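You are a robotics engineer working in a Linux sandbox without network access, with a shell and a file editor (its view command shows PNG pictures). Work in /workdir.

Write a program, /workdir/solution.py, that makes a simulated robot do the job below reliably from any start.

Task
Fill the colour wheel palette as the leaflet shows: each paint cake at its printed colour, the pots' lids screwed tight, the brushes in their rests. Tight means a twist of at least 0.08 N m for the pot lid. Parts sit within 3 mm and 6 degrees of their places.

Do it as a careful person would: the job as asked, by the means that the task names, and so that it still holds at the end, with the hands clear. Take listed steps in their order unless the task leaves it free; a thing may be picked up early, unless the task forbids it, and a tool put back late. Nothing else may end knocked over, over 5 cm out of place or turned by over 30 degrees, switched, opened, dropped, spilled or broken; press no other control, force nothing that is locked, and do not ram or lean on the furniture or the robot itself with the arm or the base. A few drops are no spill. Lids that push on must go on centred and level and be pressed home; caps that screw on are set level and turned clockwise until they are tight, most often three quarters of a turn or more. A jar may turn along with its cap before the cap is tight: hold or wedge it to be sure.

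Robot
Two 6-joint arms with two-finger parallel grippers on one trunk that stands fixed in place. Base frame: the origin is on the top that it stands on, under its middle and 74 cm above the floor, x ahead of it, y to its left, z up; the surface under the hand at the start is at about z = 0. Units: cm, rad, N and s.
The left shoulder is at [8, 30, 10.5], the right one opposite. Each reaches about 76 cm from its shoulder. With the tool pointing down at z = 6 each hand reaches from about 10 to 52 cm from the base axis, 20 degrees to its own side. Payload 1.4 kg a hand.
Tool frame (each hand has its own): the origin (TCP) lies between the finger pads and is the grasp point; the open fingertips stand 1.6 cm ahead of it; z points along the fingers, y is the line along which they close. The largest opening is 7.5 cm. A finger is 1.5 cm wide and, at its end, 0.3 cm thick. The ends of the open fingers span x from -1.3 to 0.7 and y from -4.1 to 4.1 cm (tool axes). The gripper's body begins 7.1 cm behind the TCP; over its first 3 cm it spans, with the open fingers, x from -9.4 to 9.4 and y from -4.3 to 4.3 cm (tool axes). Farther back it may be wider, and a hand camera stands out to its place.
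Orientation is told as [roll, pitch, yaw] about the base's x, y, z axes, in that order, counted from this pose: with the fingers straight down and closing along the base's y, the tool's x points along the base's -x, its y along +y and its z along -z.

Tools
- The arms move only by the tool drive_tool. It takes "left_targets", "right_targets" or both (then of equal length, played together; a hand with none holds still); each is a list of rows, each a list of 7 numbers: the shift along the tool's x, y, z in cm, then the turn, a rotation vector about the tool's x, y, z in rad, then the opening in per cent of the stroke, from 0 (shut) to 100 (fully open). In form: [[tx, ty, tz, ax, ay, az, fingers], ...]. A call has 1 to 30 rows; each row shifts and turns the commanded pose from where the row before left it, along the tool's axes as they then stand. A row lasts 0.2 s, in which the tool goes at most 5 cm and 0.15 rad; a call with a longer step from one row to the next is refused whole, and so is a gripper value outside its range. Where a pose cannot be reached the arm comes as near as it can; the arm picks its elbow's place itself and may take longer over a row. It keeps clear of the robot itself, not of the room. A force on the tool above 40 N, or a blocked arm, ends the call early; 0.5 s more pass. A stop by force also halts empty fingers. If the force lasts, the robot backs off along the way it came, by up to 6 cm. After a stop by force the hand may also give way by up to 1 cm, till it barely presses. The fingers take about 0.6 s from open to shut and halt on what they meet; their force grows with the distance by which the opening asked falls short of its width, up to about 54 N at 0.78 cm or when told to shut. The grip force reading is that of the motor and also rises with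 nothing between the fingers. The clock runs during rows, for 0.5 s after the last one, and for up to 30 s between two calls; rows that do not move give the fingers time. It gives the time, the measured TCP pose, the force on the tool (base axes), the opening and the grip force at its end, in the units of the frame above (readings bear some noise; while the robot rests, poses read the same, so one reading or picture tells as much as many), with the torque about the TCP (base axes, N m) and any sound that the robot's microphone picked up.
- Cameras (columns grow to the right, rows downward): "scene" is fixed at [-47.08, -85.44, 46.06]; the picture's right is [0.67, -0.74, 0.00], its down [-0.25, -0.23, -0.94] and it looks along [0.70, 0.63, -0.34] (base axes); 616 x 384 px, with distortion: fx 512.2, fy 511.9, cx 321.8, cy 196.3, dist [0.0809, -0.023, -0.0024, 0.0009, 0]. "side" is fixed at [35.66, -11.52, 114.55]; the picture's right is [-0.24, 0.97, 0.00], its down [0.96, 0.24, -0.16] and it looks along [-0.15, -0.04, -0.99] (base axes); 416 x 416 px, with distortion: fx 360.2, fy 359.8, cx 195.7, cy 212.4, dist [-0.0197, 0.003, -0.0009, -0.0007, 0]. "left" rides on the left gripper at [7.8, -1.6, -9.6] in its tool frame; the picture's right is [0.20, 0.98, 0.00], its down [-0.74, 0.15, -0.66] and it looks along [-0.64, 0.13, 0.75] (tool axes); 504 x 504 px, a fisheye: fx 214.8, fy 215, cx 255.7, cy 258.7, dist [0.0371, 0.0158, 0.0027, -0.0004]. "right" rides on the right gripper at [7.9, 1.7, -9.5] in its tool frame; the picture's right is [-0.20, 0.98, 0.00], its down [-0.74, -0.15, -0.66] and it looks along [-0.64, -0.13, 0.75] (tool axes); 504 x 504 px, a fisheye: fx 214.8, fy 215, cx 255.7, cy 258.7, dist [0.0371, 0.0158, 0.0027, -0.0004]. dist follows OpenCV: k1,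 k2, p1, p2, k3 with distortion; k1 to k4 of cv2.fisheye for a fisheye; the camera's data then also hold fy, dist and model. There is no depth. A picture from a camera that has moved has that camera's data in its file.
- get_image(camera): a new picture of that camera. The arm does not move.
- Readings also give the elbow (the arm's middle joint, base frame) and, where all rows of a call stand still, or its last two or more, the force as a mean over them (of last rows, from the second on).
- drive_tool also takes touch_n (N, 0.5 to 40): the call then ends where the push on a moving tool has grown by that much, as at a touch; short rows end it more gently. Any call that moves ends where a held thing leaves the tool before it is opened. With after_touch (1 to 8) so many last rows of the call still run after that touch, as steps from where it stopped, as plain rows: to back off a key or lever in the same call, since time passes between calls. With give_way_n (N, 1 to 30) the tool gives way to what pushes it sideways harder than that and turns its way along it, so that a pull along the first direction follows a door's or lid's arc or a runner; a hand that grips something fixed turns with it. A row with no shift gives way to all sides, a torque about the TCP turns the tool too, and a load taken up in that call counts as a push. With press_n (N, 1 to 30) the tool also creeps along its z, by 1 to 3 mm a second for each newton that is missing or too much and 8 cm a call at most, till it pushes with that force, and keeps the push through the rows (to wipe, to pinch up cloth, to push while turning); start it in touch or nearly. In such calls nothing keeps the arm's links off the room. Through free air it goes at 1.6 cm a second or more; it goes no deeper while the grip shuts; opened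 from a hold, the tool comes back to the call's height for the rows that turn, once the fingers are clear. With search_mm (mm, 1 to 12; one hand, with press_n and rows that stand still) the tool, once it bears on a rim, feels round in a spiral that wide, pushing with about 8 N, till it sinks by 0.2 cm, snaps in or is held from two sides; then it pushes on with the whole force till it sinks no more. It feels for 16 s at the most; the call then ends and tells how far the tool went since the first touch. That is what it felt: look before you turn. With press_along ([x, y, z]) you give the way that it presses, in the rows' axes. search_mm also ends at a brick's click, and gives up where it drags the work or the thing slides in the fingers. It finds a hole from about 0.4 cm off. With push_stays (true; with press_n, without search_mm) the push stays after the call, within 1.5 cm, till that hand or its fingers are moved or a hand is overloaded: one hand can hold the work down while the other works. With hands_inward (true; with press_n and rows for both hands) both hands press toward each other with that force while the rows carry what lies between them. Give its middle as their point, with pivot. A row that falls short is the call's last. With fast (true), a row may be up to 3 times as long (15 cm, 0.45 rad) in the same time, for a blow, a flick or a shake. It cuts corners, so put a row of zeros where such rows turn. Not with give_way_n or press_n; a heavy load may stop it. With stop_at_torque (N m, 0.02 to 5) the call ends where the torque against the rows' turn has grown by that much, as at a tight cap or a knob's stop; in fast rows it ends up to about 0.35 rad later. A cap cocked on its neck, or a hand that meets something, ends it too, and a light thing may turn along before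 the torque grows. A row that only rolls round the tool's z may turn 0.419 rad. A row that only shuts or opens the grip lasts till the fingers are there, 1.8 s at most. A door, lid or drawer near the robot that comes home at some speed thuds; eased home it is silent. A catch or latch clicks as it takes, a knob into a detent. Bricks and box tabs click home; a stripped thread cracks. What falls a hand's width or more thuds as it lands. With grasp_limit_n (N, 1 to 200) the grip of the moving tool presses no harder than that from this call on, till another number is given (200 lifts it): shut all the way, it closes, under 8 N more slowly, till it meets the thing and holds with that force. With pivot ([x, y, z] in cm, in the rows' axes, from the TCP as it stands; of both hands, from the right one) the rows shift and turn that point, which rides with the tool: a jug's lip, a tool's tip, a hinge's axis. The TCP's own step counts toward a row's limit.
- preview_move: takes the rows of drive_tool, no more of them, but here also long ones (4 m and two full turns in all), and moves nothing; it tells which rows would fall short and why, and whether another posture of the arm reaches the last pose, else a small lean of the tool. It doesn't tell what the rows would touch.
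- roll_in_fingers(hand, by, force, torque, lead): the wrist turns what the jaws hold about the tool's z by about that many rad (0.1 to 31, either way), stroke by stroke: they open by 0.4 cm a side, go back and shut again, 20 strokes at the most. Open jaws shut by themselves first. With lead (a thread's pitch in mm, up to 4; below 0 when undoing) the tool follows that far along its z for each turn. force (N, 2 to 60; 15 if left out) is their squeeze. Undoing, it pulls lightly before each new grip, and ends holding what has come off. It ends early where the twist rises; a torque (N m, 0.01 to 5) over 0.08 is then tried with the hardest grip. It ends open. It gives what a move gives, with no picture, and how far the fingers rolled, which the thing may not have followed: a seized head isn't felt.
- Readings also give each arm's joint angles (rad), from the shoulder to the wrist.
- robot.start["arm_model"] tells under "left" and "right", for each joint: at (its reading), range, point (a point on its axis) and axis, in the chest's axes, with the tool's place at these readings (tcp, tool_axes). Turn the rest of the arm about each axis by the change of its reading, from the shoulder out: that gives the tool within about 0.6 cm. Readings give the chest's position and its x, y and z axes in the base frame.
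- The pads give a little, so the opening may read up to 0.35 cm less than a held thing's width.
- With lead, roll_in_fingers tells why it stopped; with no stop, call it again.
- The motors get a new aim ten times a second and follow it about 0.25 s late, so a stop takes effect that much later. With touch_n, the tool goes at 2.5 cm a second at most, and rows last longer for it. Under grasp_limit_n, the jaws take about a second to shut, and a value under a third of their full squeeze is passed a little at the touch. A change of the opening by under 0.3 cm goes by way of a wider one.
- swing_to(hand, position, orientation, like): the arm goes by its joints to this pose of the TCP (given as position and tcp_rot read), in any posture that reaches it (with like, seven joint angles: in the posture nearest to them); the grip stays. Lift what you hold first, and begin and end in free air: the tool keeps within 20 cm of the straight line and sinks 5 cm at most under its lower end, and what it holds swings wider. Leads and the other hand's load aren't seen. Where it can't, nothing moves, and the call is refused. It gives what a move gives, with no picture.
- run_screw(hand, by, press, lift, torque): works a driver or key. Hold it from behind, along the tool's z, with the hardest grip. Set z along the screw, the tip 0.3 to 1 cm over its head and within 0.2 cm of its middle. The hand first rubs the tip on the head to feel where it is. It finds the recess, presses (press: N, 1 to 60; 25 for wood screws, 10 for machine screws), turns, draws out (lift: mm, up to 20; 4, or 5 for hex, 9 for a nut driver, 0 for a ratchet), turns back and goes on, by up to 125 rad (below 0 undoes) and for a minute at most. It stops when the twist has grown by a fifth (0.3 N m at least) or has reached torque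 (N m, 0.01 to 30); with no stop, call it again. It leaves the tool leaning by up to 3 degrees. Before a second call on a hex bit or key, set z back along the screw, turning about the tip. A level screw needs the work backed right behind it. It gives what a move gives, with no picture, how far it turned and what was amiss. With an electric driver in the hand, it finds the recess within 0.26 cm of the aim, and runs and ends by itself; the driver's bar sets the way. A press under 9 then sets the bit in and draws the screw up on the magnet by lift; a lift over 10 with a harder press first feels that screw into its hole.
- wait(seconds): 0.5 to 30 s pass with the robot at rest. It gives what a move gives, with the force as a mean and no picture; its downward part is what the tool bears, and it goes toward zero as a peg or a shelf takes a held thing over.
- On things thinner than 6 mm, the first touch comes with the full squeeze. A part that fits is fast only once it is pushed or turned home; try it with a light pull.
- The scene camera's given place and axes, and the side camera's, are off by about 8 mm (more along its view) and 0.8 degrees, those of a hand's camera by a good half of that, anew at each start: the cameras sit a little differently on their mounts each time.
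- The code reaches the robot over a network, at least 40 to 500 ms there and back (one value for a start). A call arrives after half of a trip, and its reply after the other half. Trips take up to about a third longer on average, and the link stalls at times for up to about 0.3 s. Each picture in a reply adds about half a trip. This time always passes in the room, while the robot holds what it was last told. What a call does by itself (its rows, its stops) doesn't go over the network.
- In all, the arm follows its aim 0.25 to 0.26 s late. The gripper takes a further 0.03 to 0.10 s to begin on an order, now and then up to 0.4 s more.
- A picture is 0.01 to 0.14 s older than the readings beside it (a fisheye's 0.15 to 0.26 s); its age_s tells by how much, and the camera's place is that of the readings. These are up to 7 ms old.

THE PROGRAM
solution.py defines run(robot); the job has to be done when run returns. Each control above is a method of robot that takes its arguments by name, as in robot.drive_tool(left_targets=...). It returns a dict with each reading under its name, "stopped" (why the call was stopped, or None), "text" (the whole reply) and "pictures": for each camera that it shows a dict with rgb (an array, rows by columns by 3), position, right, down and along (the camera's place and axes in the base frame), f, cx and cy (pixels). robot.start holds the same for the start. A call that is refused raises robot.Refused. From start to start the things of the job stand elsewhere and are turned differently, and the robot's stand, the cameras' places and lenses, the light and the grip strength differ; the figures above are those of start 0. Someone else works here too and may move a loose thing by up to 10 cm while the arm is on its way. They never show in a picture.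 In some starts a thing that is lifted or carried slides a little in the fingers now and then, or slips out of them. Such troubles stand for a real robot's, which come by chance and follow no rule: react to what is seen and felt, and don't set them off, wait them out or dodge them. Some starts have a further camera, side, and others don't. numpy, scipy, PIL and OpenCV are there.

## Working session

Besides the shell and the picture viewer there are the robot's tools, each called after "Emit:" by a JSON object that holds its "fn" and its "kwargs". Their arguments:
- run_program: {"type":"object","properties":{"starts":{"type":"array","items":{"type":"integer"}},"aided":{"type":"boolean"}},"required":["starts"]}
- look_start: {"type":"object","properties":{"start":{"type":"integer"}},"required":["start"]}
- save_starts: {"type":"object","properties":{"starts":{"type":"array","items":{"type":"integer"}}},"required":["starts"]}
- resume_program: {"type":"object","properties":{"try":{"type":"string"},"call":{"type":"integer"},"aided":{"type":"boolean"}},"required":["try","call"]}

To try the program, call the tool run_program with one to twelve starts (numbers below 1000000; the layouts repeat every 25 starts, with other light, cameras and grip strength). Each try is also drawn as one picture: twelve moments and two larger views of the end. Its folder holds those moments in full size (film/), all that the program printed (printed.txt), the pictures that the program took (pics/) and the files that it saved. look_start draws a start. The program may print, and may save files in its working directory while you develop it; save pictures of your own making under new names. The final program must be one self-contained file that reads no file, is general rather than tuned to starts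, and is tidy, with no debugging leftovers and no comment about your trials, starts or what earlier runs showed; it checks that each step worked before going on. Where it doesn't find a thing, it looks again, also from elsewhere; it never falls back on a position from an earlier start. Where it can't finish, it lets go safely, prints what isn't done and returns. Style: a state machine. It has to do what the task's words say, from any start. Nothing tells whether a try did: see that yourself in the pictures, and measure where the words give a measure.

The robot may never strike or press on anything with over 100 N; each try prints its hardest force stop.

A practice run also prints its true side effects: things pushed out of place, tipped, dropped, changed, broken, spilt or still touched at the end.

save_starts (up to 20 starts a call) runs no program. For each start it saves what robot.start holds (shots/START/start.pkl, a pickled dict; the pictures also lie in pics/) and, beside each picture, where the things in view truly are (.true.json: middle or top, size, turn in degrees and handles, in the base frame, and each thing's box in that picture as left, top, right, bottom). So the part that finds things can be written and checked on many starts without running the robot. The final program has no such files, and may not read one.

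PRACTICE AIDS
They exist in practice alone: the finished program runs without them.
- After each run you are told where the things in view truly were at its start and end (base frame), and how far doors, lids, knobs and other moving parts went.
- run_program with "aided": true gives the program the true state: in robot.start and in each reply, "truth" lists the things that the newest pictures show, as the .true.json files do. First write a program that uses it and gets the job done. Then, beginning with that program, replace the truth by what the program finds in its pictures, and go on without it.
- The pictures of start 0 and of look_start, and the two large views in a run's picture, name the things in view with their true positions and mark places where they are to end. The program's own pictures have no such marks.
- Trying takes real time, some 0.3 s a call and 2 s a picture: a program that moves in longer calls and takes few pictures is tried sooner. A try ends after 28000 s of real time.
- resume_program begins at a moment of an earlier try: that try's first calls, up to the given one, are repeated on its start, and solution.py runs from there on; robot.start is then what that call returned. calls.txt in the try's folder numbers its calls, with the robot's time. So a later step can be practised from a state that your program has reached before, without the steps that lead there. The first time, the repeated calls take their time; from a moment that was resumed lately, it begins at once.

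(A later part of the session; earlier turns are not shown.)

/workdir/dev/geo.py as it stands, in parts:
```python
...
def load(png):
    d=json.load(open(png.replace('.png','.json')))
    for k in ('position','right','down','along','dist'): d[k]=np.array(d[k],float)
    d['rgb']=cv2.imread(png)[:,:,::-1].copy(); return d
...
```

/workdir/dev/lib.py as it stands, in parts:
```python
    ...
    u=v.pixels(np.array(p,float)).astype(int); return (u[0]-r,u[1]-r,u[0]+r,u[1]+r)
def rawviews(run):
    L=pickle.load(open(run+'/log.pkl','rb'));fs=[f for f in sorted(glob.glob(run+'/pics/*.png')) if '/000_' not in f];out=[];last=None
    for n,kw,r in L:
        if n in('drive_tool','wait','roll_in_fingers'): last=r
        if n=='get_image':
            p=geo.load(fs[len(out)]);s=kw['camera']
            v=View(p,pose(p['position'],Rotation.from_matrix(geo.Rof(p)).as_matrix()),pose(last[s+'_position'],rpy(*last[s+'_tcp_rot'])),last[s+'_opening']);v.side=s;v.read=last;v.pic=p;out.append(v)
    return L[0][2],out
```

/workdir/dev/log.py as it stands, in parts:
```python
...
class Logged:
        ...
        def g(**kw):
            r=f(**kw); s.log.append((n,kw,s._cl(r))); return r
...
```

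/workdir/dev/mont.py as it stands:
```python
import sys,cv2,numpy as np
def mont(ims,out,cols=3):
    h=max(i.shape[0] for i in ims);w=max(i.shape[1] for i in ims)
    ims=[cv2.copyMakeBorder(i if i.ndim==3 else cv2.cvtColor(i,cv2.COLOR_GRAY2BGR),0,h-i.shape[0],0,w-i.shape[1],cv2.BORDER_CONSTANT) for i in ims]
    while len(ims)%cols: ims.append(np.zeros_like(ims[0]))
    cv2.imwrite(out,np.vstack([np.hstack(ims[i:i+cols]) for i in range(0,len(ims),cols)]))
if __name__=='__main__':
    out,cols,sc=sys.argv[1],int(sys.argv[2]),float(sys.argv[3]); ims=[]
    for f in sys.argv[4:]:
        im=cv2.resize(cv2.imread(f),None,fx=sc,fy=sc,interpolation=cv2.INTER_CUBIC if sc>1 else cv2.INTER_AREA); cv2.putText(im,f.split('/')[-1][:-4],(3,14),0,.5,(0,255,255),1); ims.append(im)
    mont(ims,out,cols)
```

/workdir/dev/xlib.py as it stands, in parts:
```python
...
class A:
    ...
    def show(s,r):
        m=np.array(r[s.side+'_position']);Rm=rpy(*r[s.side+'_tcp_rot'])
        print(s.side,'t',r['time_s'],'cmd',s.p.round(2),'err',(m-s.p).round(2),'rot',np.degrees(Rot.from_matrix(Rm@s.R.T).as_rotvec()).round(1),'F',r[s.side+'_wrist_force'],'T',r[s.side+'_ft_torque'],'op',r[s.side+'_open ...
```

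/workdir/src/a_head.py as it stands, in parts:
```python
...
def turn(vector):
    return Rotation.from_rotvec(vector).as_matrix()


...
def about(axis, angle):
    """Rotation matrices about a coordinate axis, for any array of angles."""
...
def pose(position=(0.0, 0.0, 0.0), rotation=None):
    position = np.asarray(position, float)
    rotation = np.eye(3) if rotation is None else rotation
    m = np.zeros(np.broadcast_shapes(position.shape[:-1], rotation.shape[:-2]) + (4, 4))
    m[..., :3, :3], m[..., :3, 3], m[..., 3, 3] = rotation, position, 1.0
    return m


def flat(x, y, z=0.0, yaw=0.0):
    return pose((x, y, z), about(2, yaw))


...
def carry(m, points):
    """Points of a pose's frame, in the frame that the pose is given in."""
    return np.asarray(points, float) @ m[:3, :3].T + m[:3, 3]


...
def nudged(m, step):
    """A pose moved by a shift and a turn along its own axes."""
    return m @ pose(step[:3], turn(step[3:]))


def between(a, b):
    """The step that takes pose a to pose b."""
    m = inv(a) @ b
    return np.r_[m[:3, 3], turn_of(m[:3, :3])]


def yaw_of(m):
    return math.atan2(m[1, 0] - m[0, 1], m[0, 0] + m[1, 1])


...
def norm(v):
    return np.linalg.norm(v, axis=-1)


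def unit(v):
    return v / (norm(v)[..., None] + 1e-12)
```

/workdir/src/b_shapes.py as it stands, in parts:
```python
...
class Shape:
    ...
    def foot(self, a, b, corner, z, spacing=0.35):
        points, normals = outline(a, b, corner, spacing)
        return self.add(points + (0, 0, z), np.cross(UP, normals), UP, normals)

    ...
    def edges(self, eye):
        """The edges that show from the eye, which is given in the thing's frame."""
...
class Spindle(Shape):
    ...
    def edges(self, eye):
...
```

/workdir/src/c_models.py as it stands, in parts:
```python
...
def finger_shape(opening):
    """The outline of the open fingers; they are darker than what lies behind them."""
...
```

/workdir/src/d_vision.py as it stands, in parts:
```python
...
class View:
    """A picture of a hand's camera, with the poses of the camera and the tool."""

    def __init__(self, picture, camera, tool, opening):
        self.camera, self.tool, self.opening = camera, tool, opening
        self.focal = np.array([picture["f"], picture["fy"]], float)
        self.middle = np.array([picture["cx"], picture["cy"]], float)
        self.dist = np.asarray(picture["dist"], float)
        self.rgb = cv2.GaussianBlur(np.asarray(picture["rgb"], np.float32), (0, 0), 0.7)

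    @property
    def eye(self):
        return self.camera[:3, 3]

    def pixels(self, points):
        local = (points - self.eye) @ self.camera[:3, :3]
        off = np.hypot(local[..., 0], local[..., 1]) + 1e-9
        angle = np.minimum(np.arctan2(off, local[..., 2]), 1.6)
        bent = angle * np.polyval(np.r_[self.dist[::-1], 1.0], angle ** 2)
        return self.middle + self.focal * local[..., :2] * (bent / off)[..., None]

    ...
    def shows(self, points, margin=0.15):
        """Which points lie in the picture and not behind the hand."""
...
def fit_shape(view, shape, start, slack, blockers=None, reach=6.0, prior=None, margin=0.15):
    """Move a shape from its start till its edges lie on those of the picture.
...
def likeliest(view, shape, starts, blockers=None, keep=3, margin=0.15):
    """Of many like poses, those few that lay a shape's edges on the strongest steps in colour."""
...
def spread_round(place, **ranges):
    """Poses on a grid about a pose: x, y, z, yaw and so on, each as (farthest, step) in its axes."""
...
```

View /workdir/v/a.png

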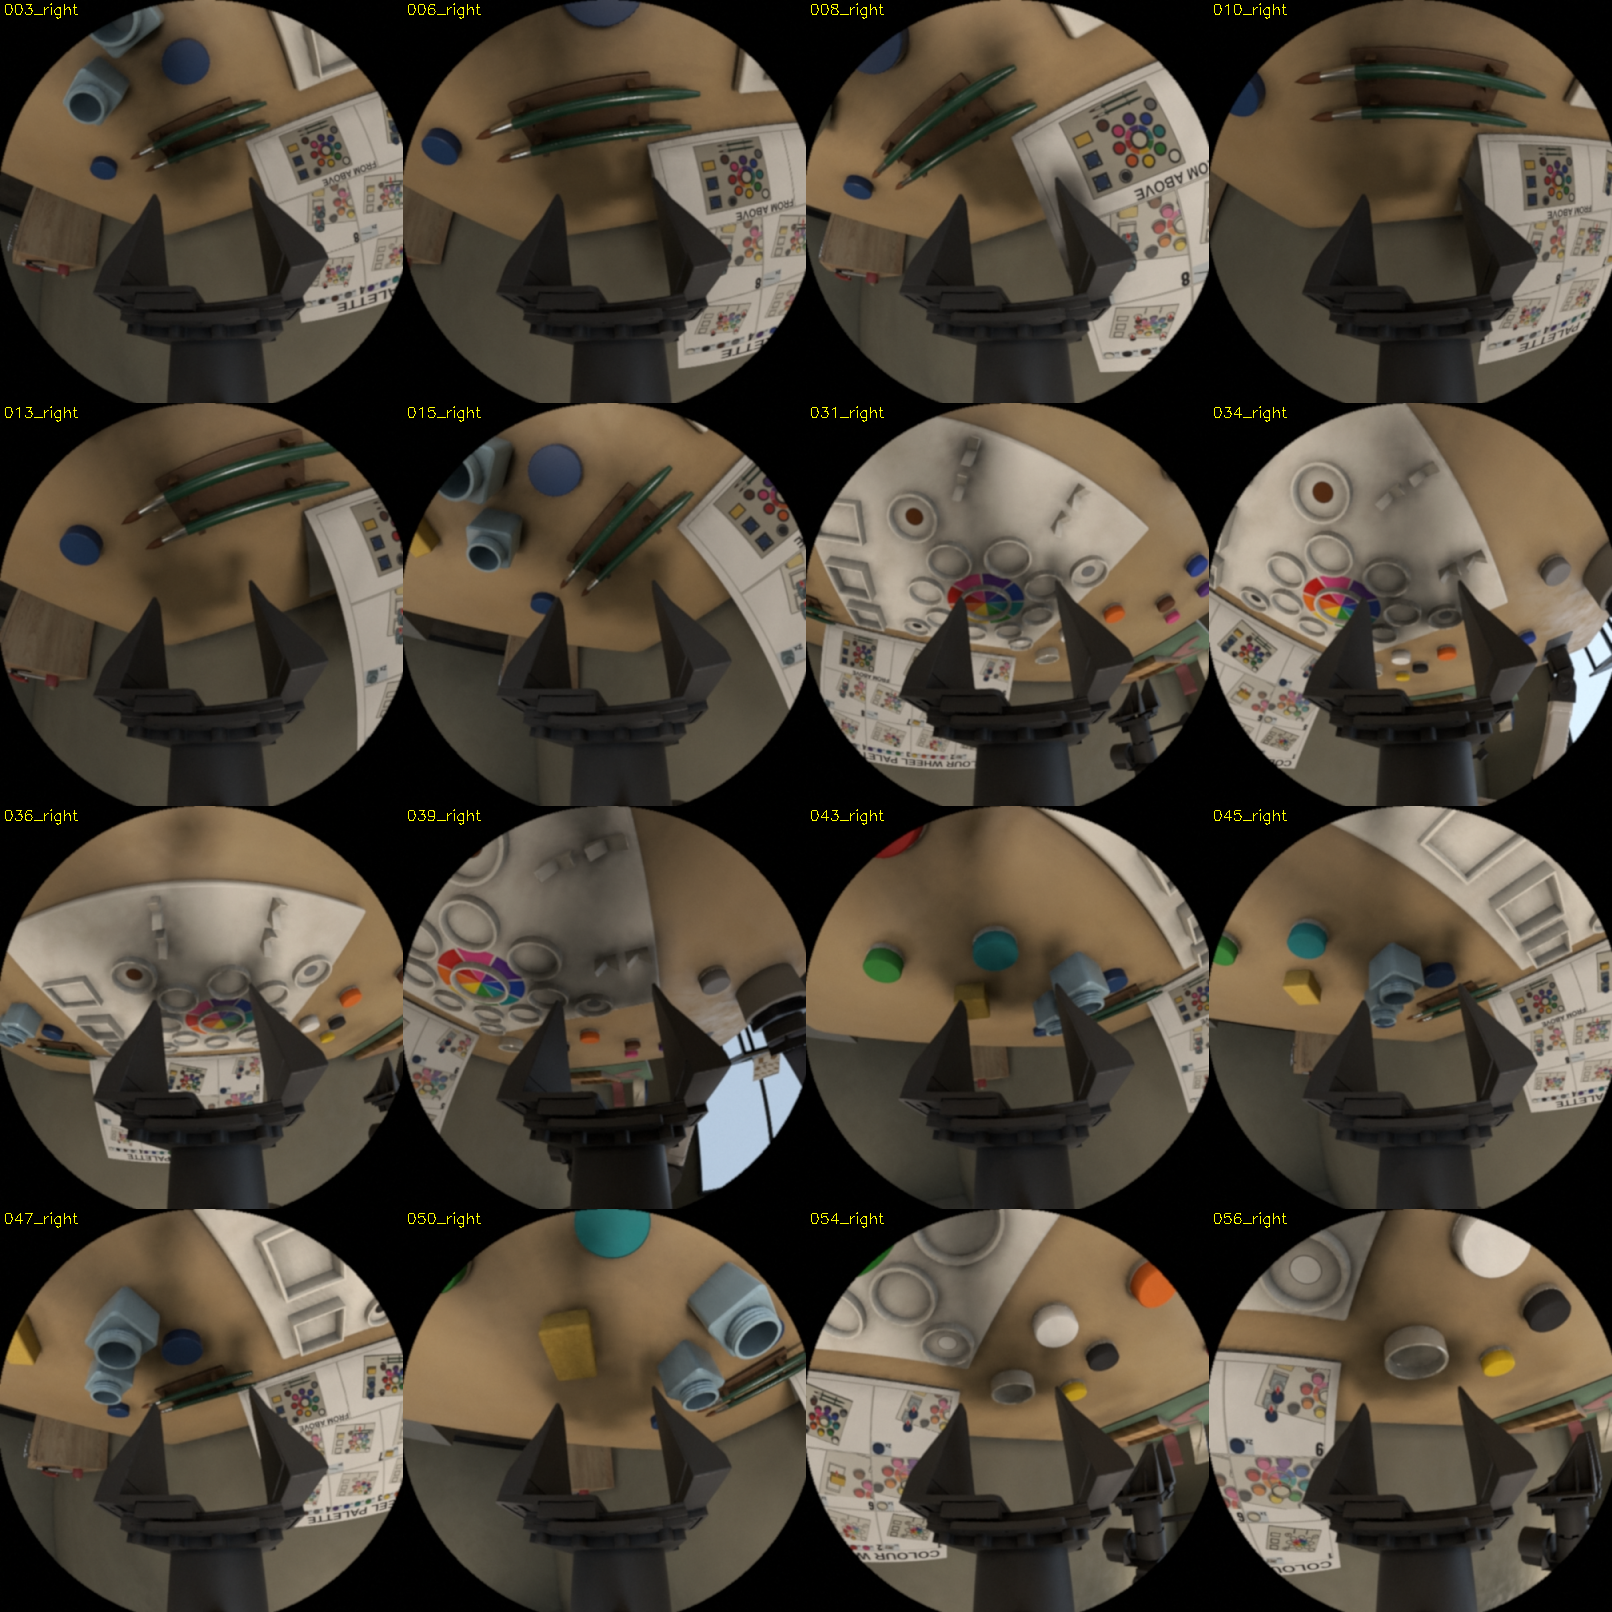

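```bash
cd /workdir; cat > src/e_kinematics.py <<'E'


# ------------------------------------------------------------------ the arms' geometry

SIDES = {"right": 1, "left": -1}
SHOULDER, UPPER_ARM, FOREARM, FOREARM_BEND = (2.066, 0.0, 10.435), 26.422, 25.158, -0.2408
WRIST, HAND = 7.347, (4.404, 0.0, 16.66)


def link_frames(joints):
    """Frames of the upper arm, forearm, wrist and tool, seen from the arm's foot."""
    q = np.moveaxis(np.asarray(joints, float), -1, 0)
    upper = pose(rotation=about(2, q[0])) @ pose(SHOULDER, about(1, q[1]))
    fore = upper @ pose(UPPER_ARM * UP, about(1, q[2] + FOREARM_BEND))
    wrist = fore @ pose(FOREARM * UP, about(1, q[3] - FOREARM_BEND))
    return upper, fore, wrist, wrist @ pose(WRIST * UP, about(0, q[4]) @ about(2, q[5])) @ pose(HAND)


def solve_joints(tool):
    """Joint angles, elbow up, for tool poses seen from the arm's foot; nan where out of reach."""
    knuckle = tool[..., :3, 3] - tool[..., :3, :3] @ np.array(HAND)
    swing = np.arctan2(knuckle[..., 1], knuckle[..., 0])
    m = about(2, -swing) @ tool[..., :3, :3]
    lean = np.arctan2(m[..., 0, 2], m[..., 2, 2]) % (2 * math.pi)
    out = norm(knuckle[..., :2]) - SHOULDER[0] - WRIST * np.sin(lean)
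    up = knuckle[..., 2] - SHOULDER[2] - WRIST * np.cos(lean)
    cosine = (out ** 2 + up ** 2 - UPPER_ARM ** 2 - FOREARM ** 2) / (2 * UPPER_ARM * FOREARM)
    bend = np.arccos(np.where(abs(cosine) <= 1, cosine, np.nan))
    lift = np.arctan2(out, up) - np.arctan2(FOREARM * np.sin(bend), UPPER_ARM + FOREARM * np.cos(bend))
    elbow = bend - FOREARM_BEND
    return np.stack([swing, lift, elbow, lean - lift - elbow, -np.arcsin(np.clip(m[..., 1, 2], -1, 1)),
                     np.arctan2(m[..., 1, 0], m[..., 1, 1])], -1)


class Linkage:
    """An arm as it truly stands: its readings are off by what the pictures show."""

    DOUBT = np.r_[[0.025] * 6, [0.3] * 3, [0.012] * 3, [0.008] * 3]

    def __init__(self, side):
        sign = SIDES[side]
        self.foot = flat(6.0, -30.0 * sign)
        self.low = np.array([-2.58 if sign > 0 else -3.01, -1.53, 0.04, -1.53, -1.53, -2.05])
        self.high = np.array([3.01 if sign > 0 else 2.58, 2.05, 3.05, 1.53, 1.53, 2.05])
        self.lens = pose((7.8, 1.64 * sign, -9.65),
                         turn((-0.515, -0.633, 1.69) if sign > 0 else (-0.599, -0.488, 1.304)))
        self.set_errors(np.zeros(len(self.DOUBT)))

    def set_errors(self, errors):
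        """Offsets of the joints, of the foot, and of the camera's bearing."""
        self.errors, self.offsets = errors, errors[:6]
        self.base = nudged(self.foot, errors[6:12])
        self.mount = pose(rotation=turn(errors[12:])) @ self.lens

    def frames(self, joints):
        return [self.base @ frame for frame in link_frames(joints + self.offsets)]

    def tool(self, joints):
        return self.frames(joints)[-1]

    def joints(self, tool):
        return solve_joints(inv(self.base) @ tool) - self.offsets

    def room(self, joints):
        """How far the joints are from their nearest stop; below zero where they cannot be set."""
        return np.nan_to_num(np.minimum(joints - self.low, self.high - joints).min(-1), nan=-1.0)


def reading_pose(reply, side):
    roll, pitch, yaw = reply[side + "_tcp_rot"]
    return pose(reply[side + "_position"], about(2, yaw) @ about(1, pitch) @ about(0, roll) @ TOOL_DOWN)
E
cat > dev/k1.py <<'E'
from lib import *
E=[]
for i in range(33):
    st=pickle.load(open(f'/workdir/shots/{i}/start.pkl','rb'))
    for s in SIDES:
        L=Linkage(s);T=reading_pose(st,s);q=L.joints(T);j=st[s+'_joint angles']
        qq=np.array([j[0],j[1],j[3],j[4],j[5]-np.pi/2,j[6]])
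        p=st['pictures'][s];C=pose(p['position'],np.array([p['right'],p['down'],p['along']]).T)
        E.append(np.r_[q-qq,between(L.tool(q),T)[:3],between(T@L.lens,C)])
        if i<3 or i in(11,20):print(i,s,q,qq)
E=np.array(E);print(E[::2].mean(0),E[::2].std(0),E[1::2].mean(0),E[1::2].std(0),sep='\n')
print(st.keys());print(st['pictures']['right'].keys(),st['pictures']['right']['position']);print(st['arm_model']['right'])
E
cd dev; python k1.py; cat fing2.py
```

```text
0 right [-1.09   0.386  1.394  1.361  0.008 -1.074] [-1.091  0.386  1.395  1.361  0.009 -1.073]
0 left [-0.01   0.439  1.33   1.384  0.01  -0.015] [ 0.01   0.438  1.332  1.382 -0.011  0.014]
1 right [-1.089  0.391  1.388  1.368  0.01  -1.073] [-1.089  0.391  1.388  1.368  0.009 -1.075]
1 left [-0.01   0.439  1.324  1.388  0.013 -0.015] [ 0.01   0.44   1.325  1.388 -0.012  0.016]
2 right [ 0.008  0.454  1.281  1.429 -0.012  0.011] [ 0.009  0.454  1.283  1.428 -0.012  0.012]
2 left [-0.213  0.436  1.293  1.424  0.009 -0.201] [ 0.213  0.436  1.293  1.422 -0.011  0.199]
11 right [ 0.01   0.454  1.282  1.427 -0.01   0.013] [ 0.009  0.454  1.283  1.426 -0.011  0.012]
11 left [-0.21   0.437  1.253  1.458  0.013 -0.199] [ 0.209  0.438  1.251  1.459 -0.014  0.199]
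20 right [ 0.01   0.434  1.285  1.425 -0.012  0.013] [ 0.01   0.435  1.283  1.426 -0.012  0.012]
20 left [-0.008  0.437  1.355  1.361  0.013 -0.013] [ 0.009  0.438  1.356  1.361 -0.012  0.014]
[ 0.    -0.    -0.     0.    -0.     0.    -0.    -0.    -0.    -0.     0.006  0.001  0.    -0.    -0.   ]
[0.001 0.001 0.001 0.001 0.001 0.001 0.    0.    0.    0.095 0.075 0.078 0.001 0.001 0.001]
[-0.055 -0.    -0.     0.001  0.022 -0.061 -0.    -0.    -0.     0.01  -0.02  -0.001 -0.    -0.    -0.   ]
[0.117 0.001 0.001 0.001 0.003 0.107 0.    0.    0.    0.045 0.036 0.029 0.001 0.001 0.001]
dict_keys(['stopped', 'text', 'time_s', 'left_position', 'left_tcp_rot', 'left_wrist_force', 'left_ft_torque', 'left_opening', 'left_gripper_force', 'left_joint angles', 'left_elbow', 'right_position', 'right_tcp_rot', 'right_wrist_force', 'right_ft_torque', 'right_opening', 'right_gripper_force', 'right_joint angles', 'right_elbow', 'chest position', 'chest axes', 'pictures', 'arm_model'])
dict_keys(['position', 'right', 'down', 'along', 'f', 'cx', 'cy', 'fy', 'dist', 'model', 'age_s', 'rgb']) [ 11.09 -61.12  21.44]
{'at': [-1.08996, 0.38781, 0.0, 1.3926, 1.36101, 1.57987, -1.07163], 'range': [[-2.58309, 3.01942], [-1.53589, 2.05949], [0.0, 0.0], [0.03491, 3.05433], [-1.53589, 1.53589], [0.03491, 3.10669], [-2.05949, 2.05949]], 'point': [[6.0, -30.0, -4.09], [6.93, -31.77, 0.0], [6.93, -31.77, 0.0], [11.54, -40.62, 24.44], [23.2, -62.98, 25.22], [25.03, -66.48, 17.82], [23.17, -62.99, 14.29]], 'axis': [[0.0, 0.0, 1.0], [0.8866, 0.4625, 0.0], [0.0, 0.0, 0.0], [0.8866, 0.4625, 0.0], [0.8866, 0.4625, 0.0], [-0.4625, 0.8866, -0.0002], [-0.008, -0.0044, -1.0]], 'slides': [False, False, False, False, False, False, False], 'tcp': [18.67, -62.97, 1.22], 'tool_axes': [[-0.9998, 0.0185, 0.0079], [0.0184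, 0.9998, -0.0046], [-0.008, -0.0044, -1.0]]}
from ba import *
from xlib import rpy
MN={'right':pose([7.8,1.64,-9.65],turn([-0.515,-0.633,1.69])),'left':pose([7.8,-1.64,-9.65],turn([-0.599,-0.488,1.304]))}
ZO=[1.3,.4,-.5,-1.4,-2.4,-3.6];ZI=[1.3,.6,-.8,-2.4]
x0=np.r_[np.tile(np.c_[[.7]*6,[.3,.47,.65,.85,1.3,1.8]].ravel(),2),np.tile(np.c_[[-.4,-1.2,-2.8,-4.6],[0,0,.1,.2]].ravel(),2),.7,.15,.7,.15]
def fmodel(x,w,side):
    P=[];D=[];N=[];m=1 if side=='right' else -1
        for c,Z,sg in ((x[12*i:12*i+12],ZO,1),(x[24+8*i:32+8*i],ZI,-1)):
            if sg<0 and w<5: continue
            c=c.reshape(-1,2);v=np.c_[c[:,0],m*s*(w/2+c[:,1]),Z]
            for a,b in zip(v,v[1:]):
                for t in np.arange(.125,1,.25): P.append(a+t*(b-a));D.append(unit(b-a));N.append([0,m*s*sg,0])
        for _ in range(2): P.append([x[40+2*i],m*s*(w/2+.15),1.6]);D.append([0,1,0]);N.append([.5,0,.7])
    return np.array(P),np.array(D,float),np.array(N,float)
def fmatch(v,T,P,D,N,W,sig):
    uv=prj(v,T,P);tg=prj(v,T,P+.02*D)-uv;n=unit(np.c_[-tg[:,1],tg[:,0]]);n*=np.sign(((prj(v,T,P+.02*N)-uv)*n).sum(1))[:,None]
    k=np.arange(-W-1,W+1.01,.5);S=(uv[:,None]+k[None,:,None]*n[:,None]).astype('f4')
    g=cv2.remap(v['G'],S[...,0],S[...,1],cv2.INTER_CUBIC);d=(g[:,2:]-g[:,:-2])/(g.mean(1)[:,None]+20);k=k[1:-1]
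    pk=(d[:,1:-1]>d[:,:-2])&(d[:,1:-1]>=d[:,2:])&(d[:,1:-1]>.05)
    sub=k[1:-1]+.25*(d[:,:-2]-d[:,2:])/np.minimum(d[:,:-2]-2*d[:,1:-1]+d[:,2:],-1e-6)
    sc=pk*np.minimum(d[:,1:-1],.3)*np.exp(-np.clip(sub,-50,50)**2/2/sig**2);j=sc.argmax(1);i=np.arange(len(j))
    return sc[i,j]>.01,uv+sub[i,j][:,None]*n,n
groups={}
for i in range(33):
    r=pickle.load(open(f'/workdir/shots/{i}/start.pkl','rb'))
    for s in MN: v=r['pictures'][s];v['w']=r[s+'_opening'];groups[(i,s)]=[v]
for st in (0,4,5,10):
    for v in loadviews(f'/workdir/runs/005_start{st}'): v['w']=v['read'][v['side']+'_opening'];groups[(st,v['side'])].append(v)
for g in groups.values():
    for v in g: v['G']=cv2.GaussianBlur(v['rgb'][...,0].astype('f4'),(0,0),.6)
x=x0.copy();O={k:np.zeros(6) for k in groups};SG=np.r_[[.4]*3,[.008]*3];Tof=lambda s,o:pose(o[:3],turn(o[3:]))@MN[s]
for it,(W,sig) in enumerate([(16,10),(14,8),(12,6),(8,4),(6,3),(4,2),(3,1.5),(3,1.2),(3,1.2),(3,1.2)]):
    A=np.eye(len(x))*4;b=4*(x-x0);keep={};rs=[]
    for (i,s),g in groups.items():
        o=O[i,s];H=np.zeros((6+len(x),)*2);gr=np.zeros(6+len(x));H[:6,:6]=np.diag(1/SG**2);gr[:6]=o/SG**2
        for v in g:
            P,D,N=fmodel(x,v['w'],s);T=Tof(s,o);ok,tg,n=fmatch(v,T,P,D,N,W,sig);f=lambda T,X:((prj(v,T,X[ok])-tg[ok])*n[ok]).sum(1);r=f(T,P)
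            if 'dP' not in v: v['dP']=[(fmodel(x+e*.01,v['w'],s)[0]-P)/.01 for e in np.eye(len(x))]
            J=np.array([(f(Tof(s,o+e*1e-4),P)-r)/1e-4 for e in np.eye(6)]+[(f(T,P+d*1e-3)-r)/1e-3 for d in v['dP']]).T
            w=1/(1+(r/(sig/2))**2)/max(sig/2,.5)**2/2;H+=J.T@(J*w[:,None]);gr+=J.T@(w*r);rs.append(np.median(abs(r)))
        Hi=np.linalg.inv(H[:6,:6]);M=H[6:,:6]@Hi;A+=H[6:,6:]-M@H[:6,6:];b+=gr[6:]-M@gr[:6];keep[i,s]=Hi,H[:6,6:],gr[:6]
    dx=-np.linalg.solve(A,b)*(it>1);x=x+dx
    for k,(Hi,C,g) in keep.items(): O[k]=O[k]-Hi@(g+C@dx)
print(np.mean(rs),np.max(rs));print(x[:12].round(2),x[12:24].round(2),x[24:32].round(2),x[32:40].round(2),x[40:].round(2),sep='\n')
for s in MN: a=np.array([O[i,s] for i in range(33)]);print(s,a.mean(0),a.std(0),abs(a).max(0));print(a[[0,4,5,10]])
ims=[]
for k,j in (((0,'right'),0),((0,'right'),3),((4,'left'),2),((7,'left'),0),((9,'right'),0),((5,'right'),5)):
    v=groups[k][j];im=cv2.resize(v['rgb'][190:370,100:420,::-1],None,fx=2,fy=2,interpolation=cv2.INTER_CUBIC)
    for u in prj(v,Tof(k[1],O[k]),fmodel(x,v['w'],k[1])[0]): cv2.circle(im,tuple(((u-[100,190]+.5)*2-.5).round().astype(int)),1,(0,0,255),-1)
    ims.append(im)
mont(ims,'/workdir/v/a.png',3)
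```

```bash
cd /workdir; cat >> src/e_kinematics.py <<'E'


class Sighting:
    """Some points of the palette, and where the camera saw them at some joint readings."""

    def __init__(self, view, place):
        points = PALETTE.edges(carry(inv(place), view.eye))[:, 0]
        points = points[view.shows(carry(place, points))]
        chosen = [points[0]]
        for _ in range(7):
            chosen.append(points[norm(points[:, None] - np.array(chosen)).min(1).argmax()])
        self.side, self.joints, self.points = view.side, view.joints, np.array(chosen)
        self.rays = unit(carry(inv(view.camera) @ place, self.points))

    def misfit(self, linkage, place):
        camera = linkage.tool(self.joints) @ linkage.mount
        return unit(carry(inv(camera) @ place, self.points)) - self.rays


def calibrate(linkages, sightings, palette):
    """Set the arms' errors so that all sightings agree; gives the palette's pose."""
    count = len(Linkage.DOUBT)

    def misfit(values):
        for k, side in enumerate(SIDES):
            linkages[side].set_errors(values[k * count:(k + 1) * count] * Linkage.DOUBT)
        place = flat(values[-3], values[-2], 0.0, values[-1])
        seen = np.array([s.misfit(linkages[s.side], place) for s in sightings]) / 0.004
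        tamed = seen / (1 + np.square(seen).mean((1, 2), keepdims=True)) ** 0.25
        return np.r_[tamed.ravel(), values[:-3]]

    start = np.r_[np.concatenate([linkages[side].errors / Linkage.DOUBT for side in SIDES]),
                  palette[:2, 3], yaw_of(palette)]
    values = least_squares(misfit, start, max_nfev=20, xtol=1e-4, ftol=1e-4).x
    misfit(values)
    return flat(values[-3], values[-2], 0.0, values[-1])


def find_lens(views, lens):
    """The camera's true place on the hand, from the outline of the open fingers."""
    found = []
    for view in views:
        shape = finger_shape(view.opening)
        start = view.camera @ inv(lens)
        starts = likeliest(view, shape, spread_round(start, x=(1.2, 0.2), y=(1.2, 0.15), z=(1.2, 0.3)), margin=None)
        fits = [fit_shape(view, shape, s, [0.5] * 3 + [0.004] * 3, reach=5, margin=None) for s in starts]
        best = max(fits, key=lambda fit: fit.share)
        found.append((best.share, between(lens, inv(best.place) @ view.camera)))
    good = max(share for share, _ in found) - 0.15
    return nudged(lens, np.median([step for share, step in found if share >= good], axis=0))
E
python - <<'E'
import re
s=open('/workdir/src/d_vision.py').read()
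s=s.replace('''    def __init__(self, picture, camera, tool, opening):
        self.camera, self.tool, self.opening = camera, tool, opening
''','''    def __init__(self, picture, side, linkage, joints, opening):
        self.side, self.joints, self.opening = side, joints, opening
        self.aim(linkage)
''').replace('''    @property
    def eye(self):''','''    def aim(self, linkage):
        self.tool = linkage.tool(self.joints)
        self.camera = self.tool @ linkage.mount

    @property
    def eye(self):''')
open('/workdir/src/d_vision.py','w').write(s)
s=open('/workdir/dev/lib.py').read()
s=s[:s.index('def rawviews')]+'''def rawviews(run):
    L=pickle.load(open(run+'/log.pkl','rb'));fs=[f for f in sorted(glob.glob(run+'/pics/*.png')) if '/000_' not in f];out=[];last=L[0][2];K={s:Linkage(s) for s in SIDES}
    for n,kw,r in L:
        if n in('drive_tool','wait','roll_in_fingers'): last=r
        if n=='get_image':
            p=geo.load(fs[len(out)]);s=kw['camera']
            v=View(p,s,K[s],K[s].joints(reading_pose(last,s)),last[s+'_opening']);v.read=last;v.pic=p;v.file=fs[len(out)];out.append(v)
    return L[0][2],out,K
'''
open('/workdir/dev/lib.py','w').write(s)
E
cat > dev/m2.py <<'E'
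from lib import *
ALL={}
for run in ('005_start0','005_start4','005_start5','005_start10','006_start25'):
    st,V,K=rawviews('/workdir/runs/'+run);pal=[t for t in st['truth'] if 'palette' in t['name']][0];Tp=flat(*pal['centre'][:2],0,np.radians(pal['yaw']));t=time.time()
    for s in SIDES:
        vs=[v for v in V if v.side==s and v.opening>7][:5]
        if vs:
            l=find_lens(vs,K[s].lens);print(s,len(vs),'lens',(l@inv(K[s].lens))[:3,3],between(K[s].lens,l)[3:],time.time()-t);K[s].lens=l;K[s].set_errors(K[s].errors)
    S=[];P=Tp
    for rnd in range(2):
        S=[];out=[]
        for v in V:
            v.aim(K[v.side])
            st_=likeliest(v,PALETTE,spread_round(P,x=(2.4,.3),y=(2.4,.3),yaw=(.06,.03))) if rnd==0 else [P]
            f=max((fit_shape(v,PALETTE,s,[2,2,1,.08,.08,.08],reach=9) for s in st_),key=lambda f:f.share);out.append('%.2f/%d'%(f.share,f.count));v.fit=f
            if f.share>.6 and f.count>120: S.append(Sighting(v,f.place))
        t=time.time();P=calibrate(K,S,P);print(run,' '.join(out),time.time()-t)
    print(' pal',between(Tp,P),'\n',np.array([np.sqrt((s.misfit(K[s.side],P)**2).sum(1).mean())*215 for s in S]).round(1))
    for s in SIDES: print(' ',K[s].errors)
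    E=Tp@inv(P)
    for v in V: v.aim(K[v.side]);v.camera=E@v.camera;v.tool=E@v.tool;v.fit.place=E@v.fit.place
    ALL[run]=(st['truth'],Tp,[{k:a for k,a in v.__dict__.items() if k not in('fit',)}|{'share':v.fit.share,'count':v.fit.count} for v in V])
pickle.dump(ALL,open('all.pkl','wb'))
E
cd dev; time python m2.py
```

```text
right 5 lens [-0.387 -0.163 -0.423] [ 0.001  0.    -0.001] 0.8089771270751953
left 2 lens [-0.213  0.15   0.019] [0.001 0.001 0.004] 1.116227388381958
005_start0 0.78/658 0.92/701 0.81/569 0.91/721 0.77/230 0.84/799 0.90/828 0.87/830 0.81/457 0.83/713 0.83/692 0.82/748 0.84/705 0.85/795 0.78/540 0.86/727 0.69/604 0.63/426 0.74/733 0.66/323 0.79/738 0.68/605 0.5090045928955078
005_start0 0.78/656 0.92/708 0.79/573 0.90/720 0.77/230 0.84/800 0.90/829 0.87/829 0.82/461 0.82/718 0.83/694 0.81/746 0.84/706 0.85/799 0.78/542 0.85/724 0.69/600 0.63/427 0.74/733 0.66/318 0.79/737 0.69/607 0.18003177642822266
 pal [ 0.094  0.163  0.     0.     0.    -0.017] 
 [0.5 0.3 1.2 0.9 0.7 0.8 0.7 0.5 0.6 0.5 0.7 1.  0.5 0.5 0.7 0.9 0.7 0.5 0.8 0.7 1.5 1. ]
  [-0.011  0.013 -0.005 -0.001 -0.008 -0.007  0.049  0.233 -0.088  0.    -0.017 -0.002  0.005 -0.011 -0.005]
  [-0.01  -0.016  0.033 -0.05  -0.015 -0.024 -0.049 -0.233  0.06  -0.005 -0.001 -0.002 -0.006  0.004 -0.   ]
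right 5 lens [ 1.092 -0.148 -0.543] [ 0.002 -0.    -0.001] 0.7944729328155518
left 2 lens [ 0.339  0.017 -0.395] [0.002 0.001 0.004] 1.098999261856079
005_start4 0.89/878 0.83/538 0.86/577 0.94/777 0.88/600 0.84/431 0.85/676 0.87/630 0.92/875 0.92/722 0.86/599 0.90/866 0.86/749 0.91/787 0.93/737 0.83/791 0.62/186 0.62/537 0.61/549 0.65/213 0.61/205 0.30/282 0.4060800075531006
005_start4 0.89/878 0.83/542 0.86/580 0.94/777 0.88/605 0.84/440 0.85/676 0.87/629 0.91/874 0.92/721 0.86/600 0.90/866 0.86/749 0.91/793 0.93/735 0.83/788 0.63/190 0.61/531 0.61/555 0.65/213 0.61/207 0.65/598 0.2636101245880127
 pal [-0.672 -0.942  0.     0.     0.     0.018] 
 [0.3 0.8 0.9 1.  0.4 1.2 0.8 0.6 0.4 1.2 0.7 0.4 0.6 0.6 0.8 1.  1.4 0.4 0.6 1.6 0.7 1.1]
  [ 0.015  0.013  0.002  0.02  -0.01   0.013 -0.055  0.053 -0.225 -0.002 -0.021  0.003  0.005 -0.002  0.001]
  [ 0.008 -0.009  0.039  0.043 -0.014  0.015  0.055 -0.053  0.141 -0.006 -0.008  0.002 -0.003  0.002 -0.003]
right 5 lens [0.208 0.328 0.065] [0.002 0.003 0.001] 0.7260913848876953
left 2 lens [ 0.011  0.673 -0.333] [-0.     0.001 -0.001] 1.0389032363891602
005_start5 0.85/687 0.93/705 0.90/784 0.86/810 0.84/861 0.85/565 0.83/704 0.87/825 0.85/745 0.87/810 0.87/764 0.86/751 0.80/597 0.83/499 0.84/790 0.87/817 0.75/676 0.72/437 0.72/382 0.70/756 0.75/514 0.69/388 0.580608606338501
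005_start5 0.84/683 0.93/704 0.90/784 0.86/811 0.84/862 0.85/562 0.83/704 0.86/823 0.85/744 0.87/811 0.87/764 0.86/750 0.80/598 0.83/503 0.84/789 0.87/819 0.75/675 0.71/436 0.72/381 0.70/754 0.75/513 0.69/387 0.20125603675842285
 pal [ 0.152 -0.416  0.     0.     0.     0.002] 
 [0.6 0.9 2.  0.5 1.1 1.2 0.6 0.9 0.6 0.3 0.7 0.5 1.3 0.5 0.7 0.7 1.  0.7 0.5 0.9 1.  0.5]
  [ 0.003  0.011  0.006  0.003  0.012 -0.033 -0.052  0.143  0.135  0.003 -0.011  0.001  0.002 -0.005 -0.005]
  [ 0.019  0.008  0.017  0.012  0.045 -0.023  0.052 -0.143  0.024  0.002 -0.019  0.004 -0.004 -0.003 -0.002]
right 5 lens [-0.197  0.04  -0.149] [0.002 0.003 0.002] 0.8260664939880371
left 2 lens [ 0.209 -0.23  -0.062] [-0.002  0.002  0.004] 1.1371004581451416
005_start10 0.87/648 0.90/608 0.92/632 0.87/701 0.92/603 0.92/610 0.88/730 0.87/644 0.88/565 0.86/619 0.88/741 0.89/615 0.82/703 0.90/725 0.87/538 0.86/771 0.78/345 0.69/358 0.69/371 0.73/316 0.76/556 0.68/458 0.4567859172821045
005_start10 0.87/647 0.90/608 0.92/633 0.86/699 0.92/603 0.92/609 0.88/729 0.87/648 0.88/567 0.86/620 0.88/741 0.88/616 0.82/703 0.90/727 0.87/537 0.86/773 0.77/344 0.68/363 0.69/375 0.72/315 0.76/563 0.69/461 0.18416881561279297
 pal [ 0.572 -0.232  0.     0.     0.    -0.03 ] 
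 [0.9 0.5 0.9 0.8 0.5 1.6 1.1 1.7 1.6 0.8 0.8 0.5 0.5 1.1 0.7 0.8 0.5 0.8 1.  0.8 0.9 0.5]
  [-0.011  0.008  0.015  0.019  0.033 -0.032  0.087  0.366 -0.027  0.001 -0.016 -0.002 -0.004 -0.01   0.004]
  [-0.026 -0.018  0.01  -0.042 -0.014  0.023 -0.087 -0.366 -0.183  0.004 -0.012 -0.006 -0.008 -0.007 -0.001]
right 5 lens [-0.029  0.198  0.097] [0.002 0.002 0.002] 0.7662398815155029
006_start25 0.78/28 0.00/0 0.00/0 0.00/0 0.00/0 0.00/0 0.00/0 0.00/0 0.00/0 0.00/0 0.00/0 0.66/599 0.70/464 0.59/457 0.68/440 0.32/37 0.75/178 0.85/127 0.00/0 0.87/157 0.79/31 0.09604239463806152
006_start25 0.76/29 0.00/0 0.00/0 0.00/0 0.00/0 0.00/0 0.00/0 0.00/0 0.00/0 0.00/0 0.00/0 0.66/596 0.70/464 0.59/456 0.69/441 0.00/0 0.76/179 0.85/127 0.00/0 0.87/157 0.79/31 0.05570268630981445
 pal [ 0.006 -0.064  0.     0.     0.    -0.003] 
 [1.4 0.6 1.5 1.2 0.9 0.8]
  [-0.     0.033 -0.008  0.003 -0.004 -0.016  0.    -0.    -0.018  0.01  -0.026 -0.    -0.    -0.008  0.003]
  [-0. -0. -0. -0. -0.  0. -0. -0. -0.  0. -0.  0. -0.  0. -0.]
real	1m5.595s
user	1m4.757s
sys	0m4.071s
```

```bash
cd /workdir/dev; cat >> lib.py <<'E'
def allviews(run):
    tr,Tp,L=pickle.load(open('/workdir/dev/all.pkl','rb'))[run];out=[]
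    for d in L: v=View.__new__(View);v.__dict__.update(d);out.append(v)
    return tr,Tp,out
def look(v,p,half=4.5,n=400,gam=.7,items=(),raw=True):
    p=np.array(p,float);z=unit(p-v.eye);x=unit(np.cross(z,UP));y=np.cross(z,x);g=np.linspace(-half,half,n)
    uv=v.pixels(p+g[None,:,None]*x+g[:,None,None]*y).astype('f4')
    im=cv2.remap(np.asarray(v.pic['rgb'],'f4') if raw else v.rgb,uv,None,cv2.INTER_LANCZOS4);im=(255*(np.clip(im,0,255)[...,::-1]/255)**gam).astype('u1').copy()
    for sh,T in items:
        P=carry(T,sh.edges(carry(inv(T),v.eye))[:,0] if hasattr(sh,'edges') else sh)-v.eye;P=P*(norm(p-v.eye)/(P@z))[:,None]
        for a,b in zip(P@x,P@y): cv2.circle(im,(int(round((a+half)/2/half*(n-1))),int(round((b+half)/2/half*(n-1)))),1,(0,0,255),-1)
    return im
def save(ims,cols=4): mont(ims,'/workdir/v/a.png',cols)
E
cat > m3.py <<'E'
from lib import *
tr,Tp,V=allviews('006_start25')
print([ (i,v.eye.round(1)) for i,v in enumerate(V)])
ims=[look(V[i],p) for i,p in [(18,(31.4,-44.6,2.5)),(18,(34,-51.2,2.5)),(17,(31.4,-44.6,2.5)),(16,(31.4,-44.6,2.5)),(0,(34,-51.2,2.5)),(17,(38.5,-42.5,.7)),(0,(38.5,-42.5,.7)),(4,(48,-60,.7)),(18,(26,-56,1)),(16,(26,-56,1)),(20,(47.2,4.7,1)),(15,(22,-45,.9))]]
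save(ims)
E
python m3.py
```

```text
[(0, array([ 33.9, -41. ,  17.7])), (1, array([ 38.7, -44.3,  12.7])), (2, array([ 41.9, -37.5,  12.7])), (3, array([ 39.7, -49.4,  12.6])), (4, array([ 39.7, -48.4,  13.2])), (5, array([ 39.2, -39.5,  16. ])), (6, array([ 44.8, -34.2,  12.6])), (7, array([ 43.6, -34. ,  10.8])), (8, array([ 43.3, -32.5,  10.5])), (9, array([ 42.6, -20.4,  10.3])), (10, array([ 45.5, -25.4,  16.7])), (11, array([ 18. , -18.1,  14.5])), (12, array([ 19. , -21.3,  13.5])), (13, array([ 14.5, -17.4,  12.6])), (14, array([ 19.2, -21.2,  11.2])), (15, array([ 17.3, -36.5,  10.7])), (16, array([ 22. , -32.5,  12.4])), (17, array([ 27.6, -35.2,  13.5])), (18, array([ 21.1, -45.3,  11.3])), (19, array([31.6, -5.6, 11.8])), (20, array([37.2, -2.6,  9.8]))]
```

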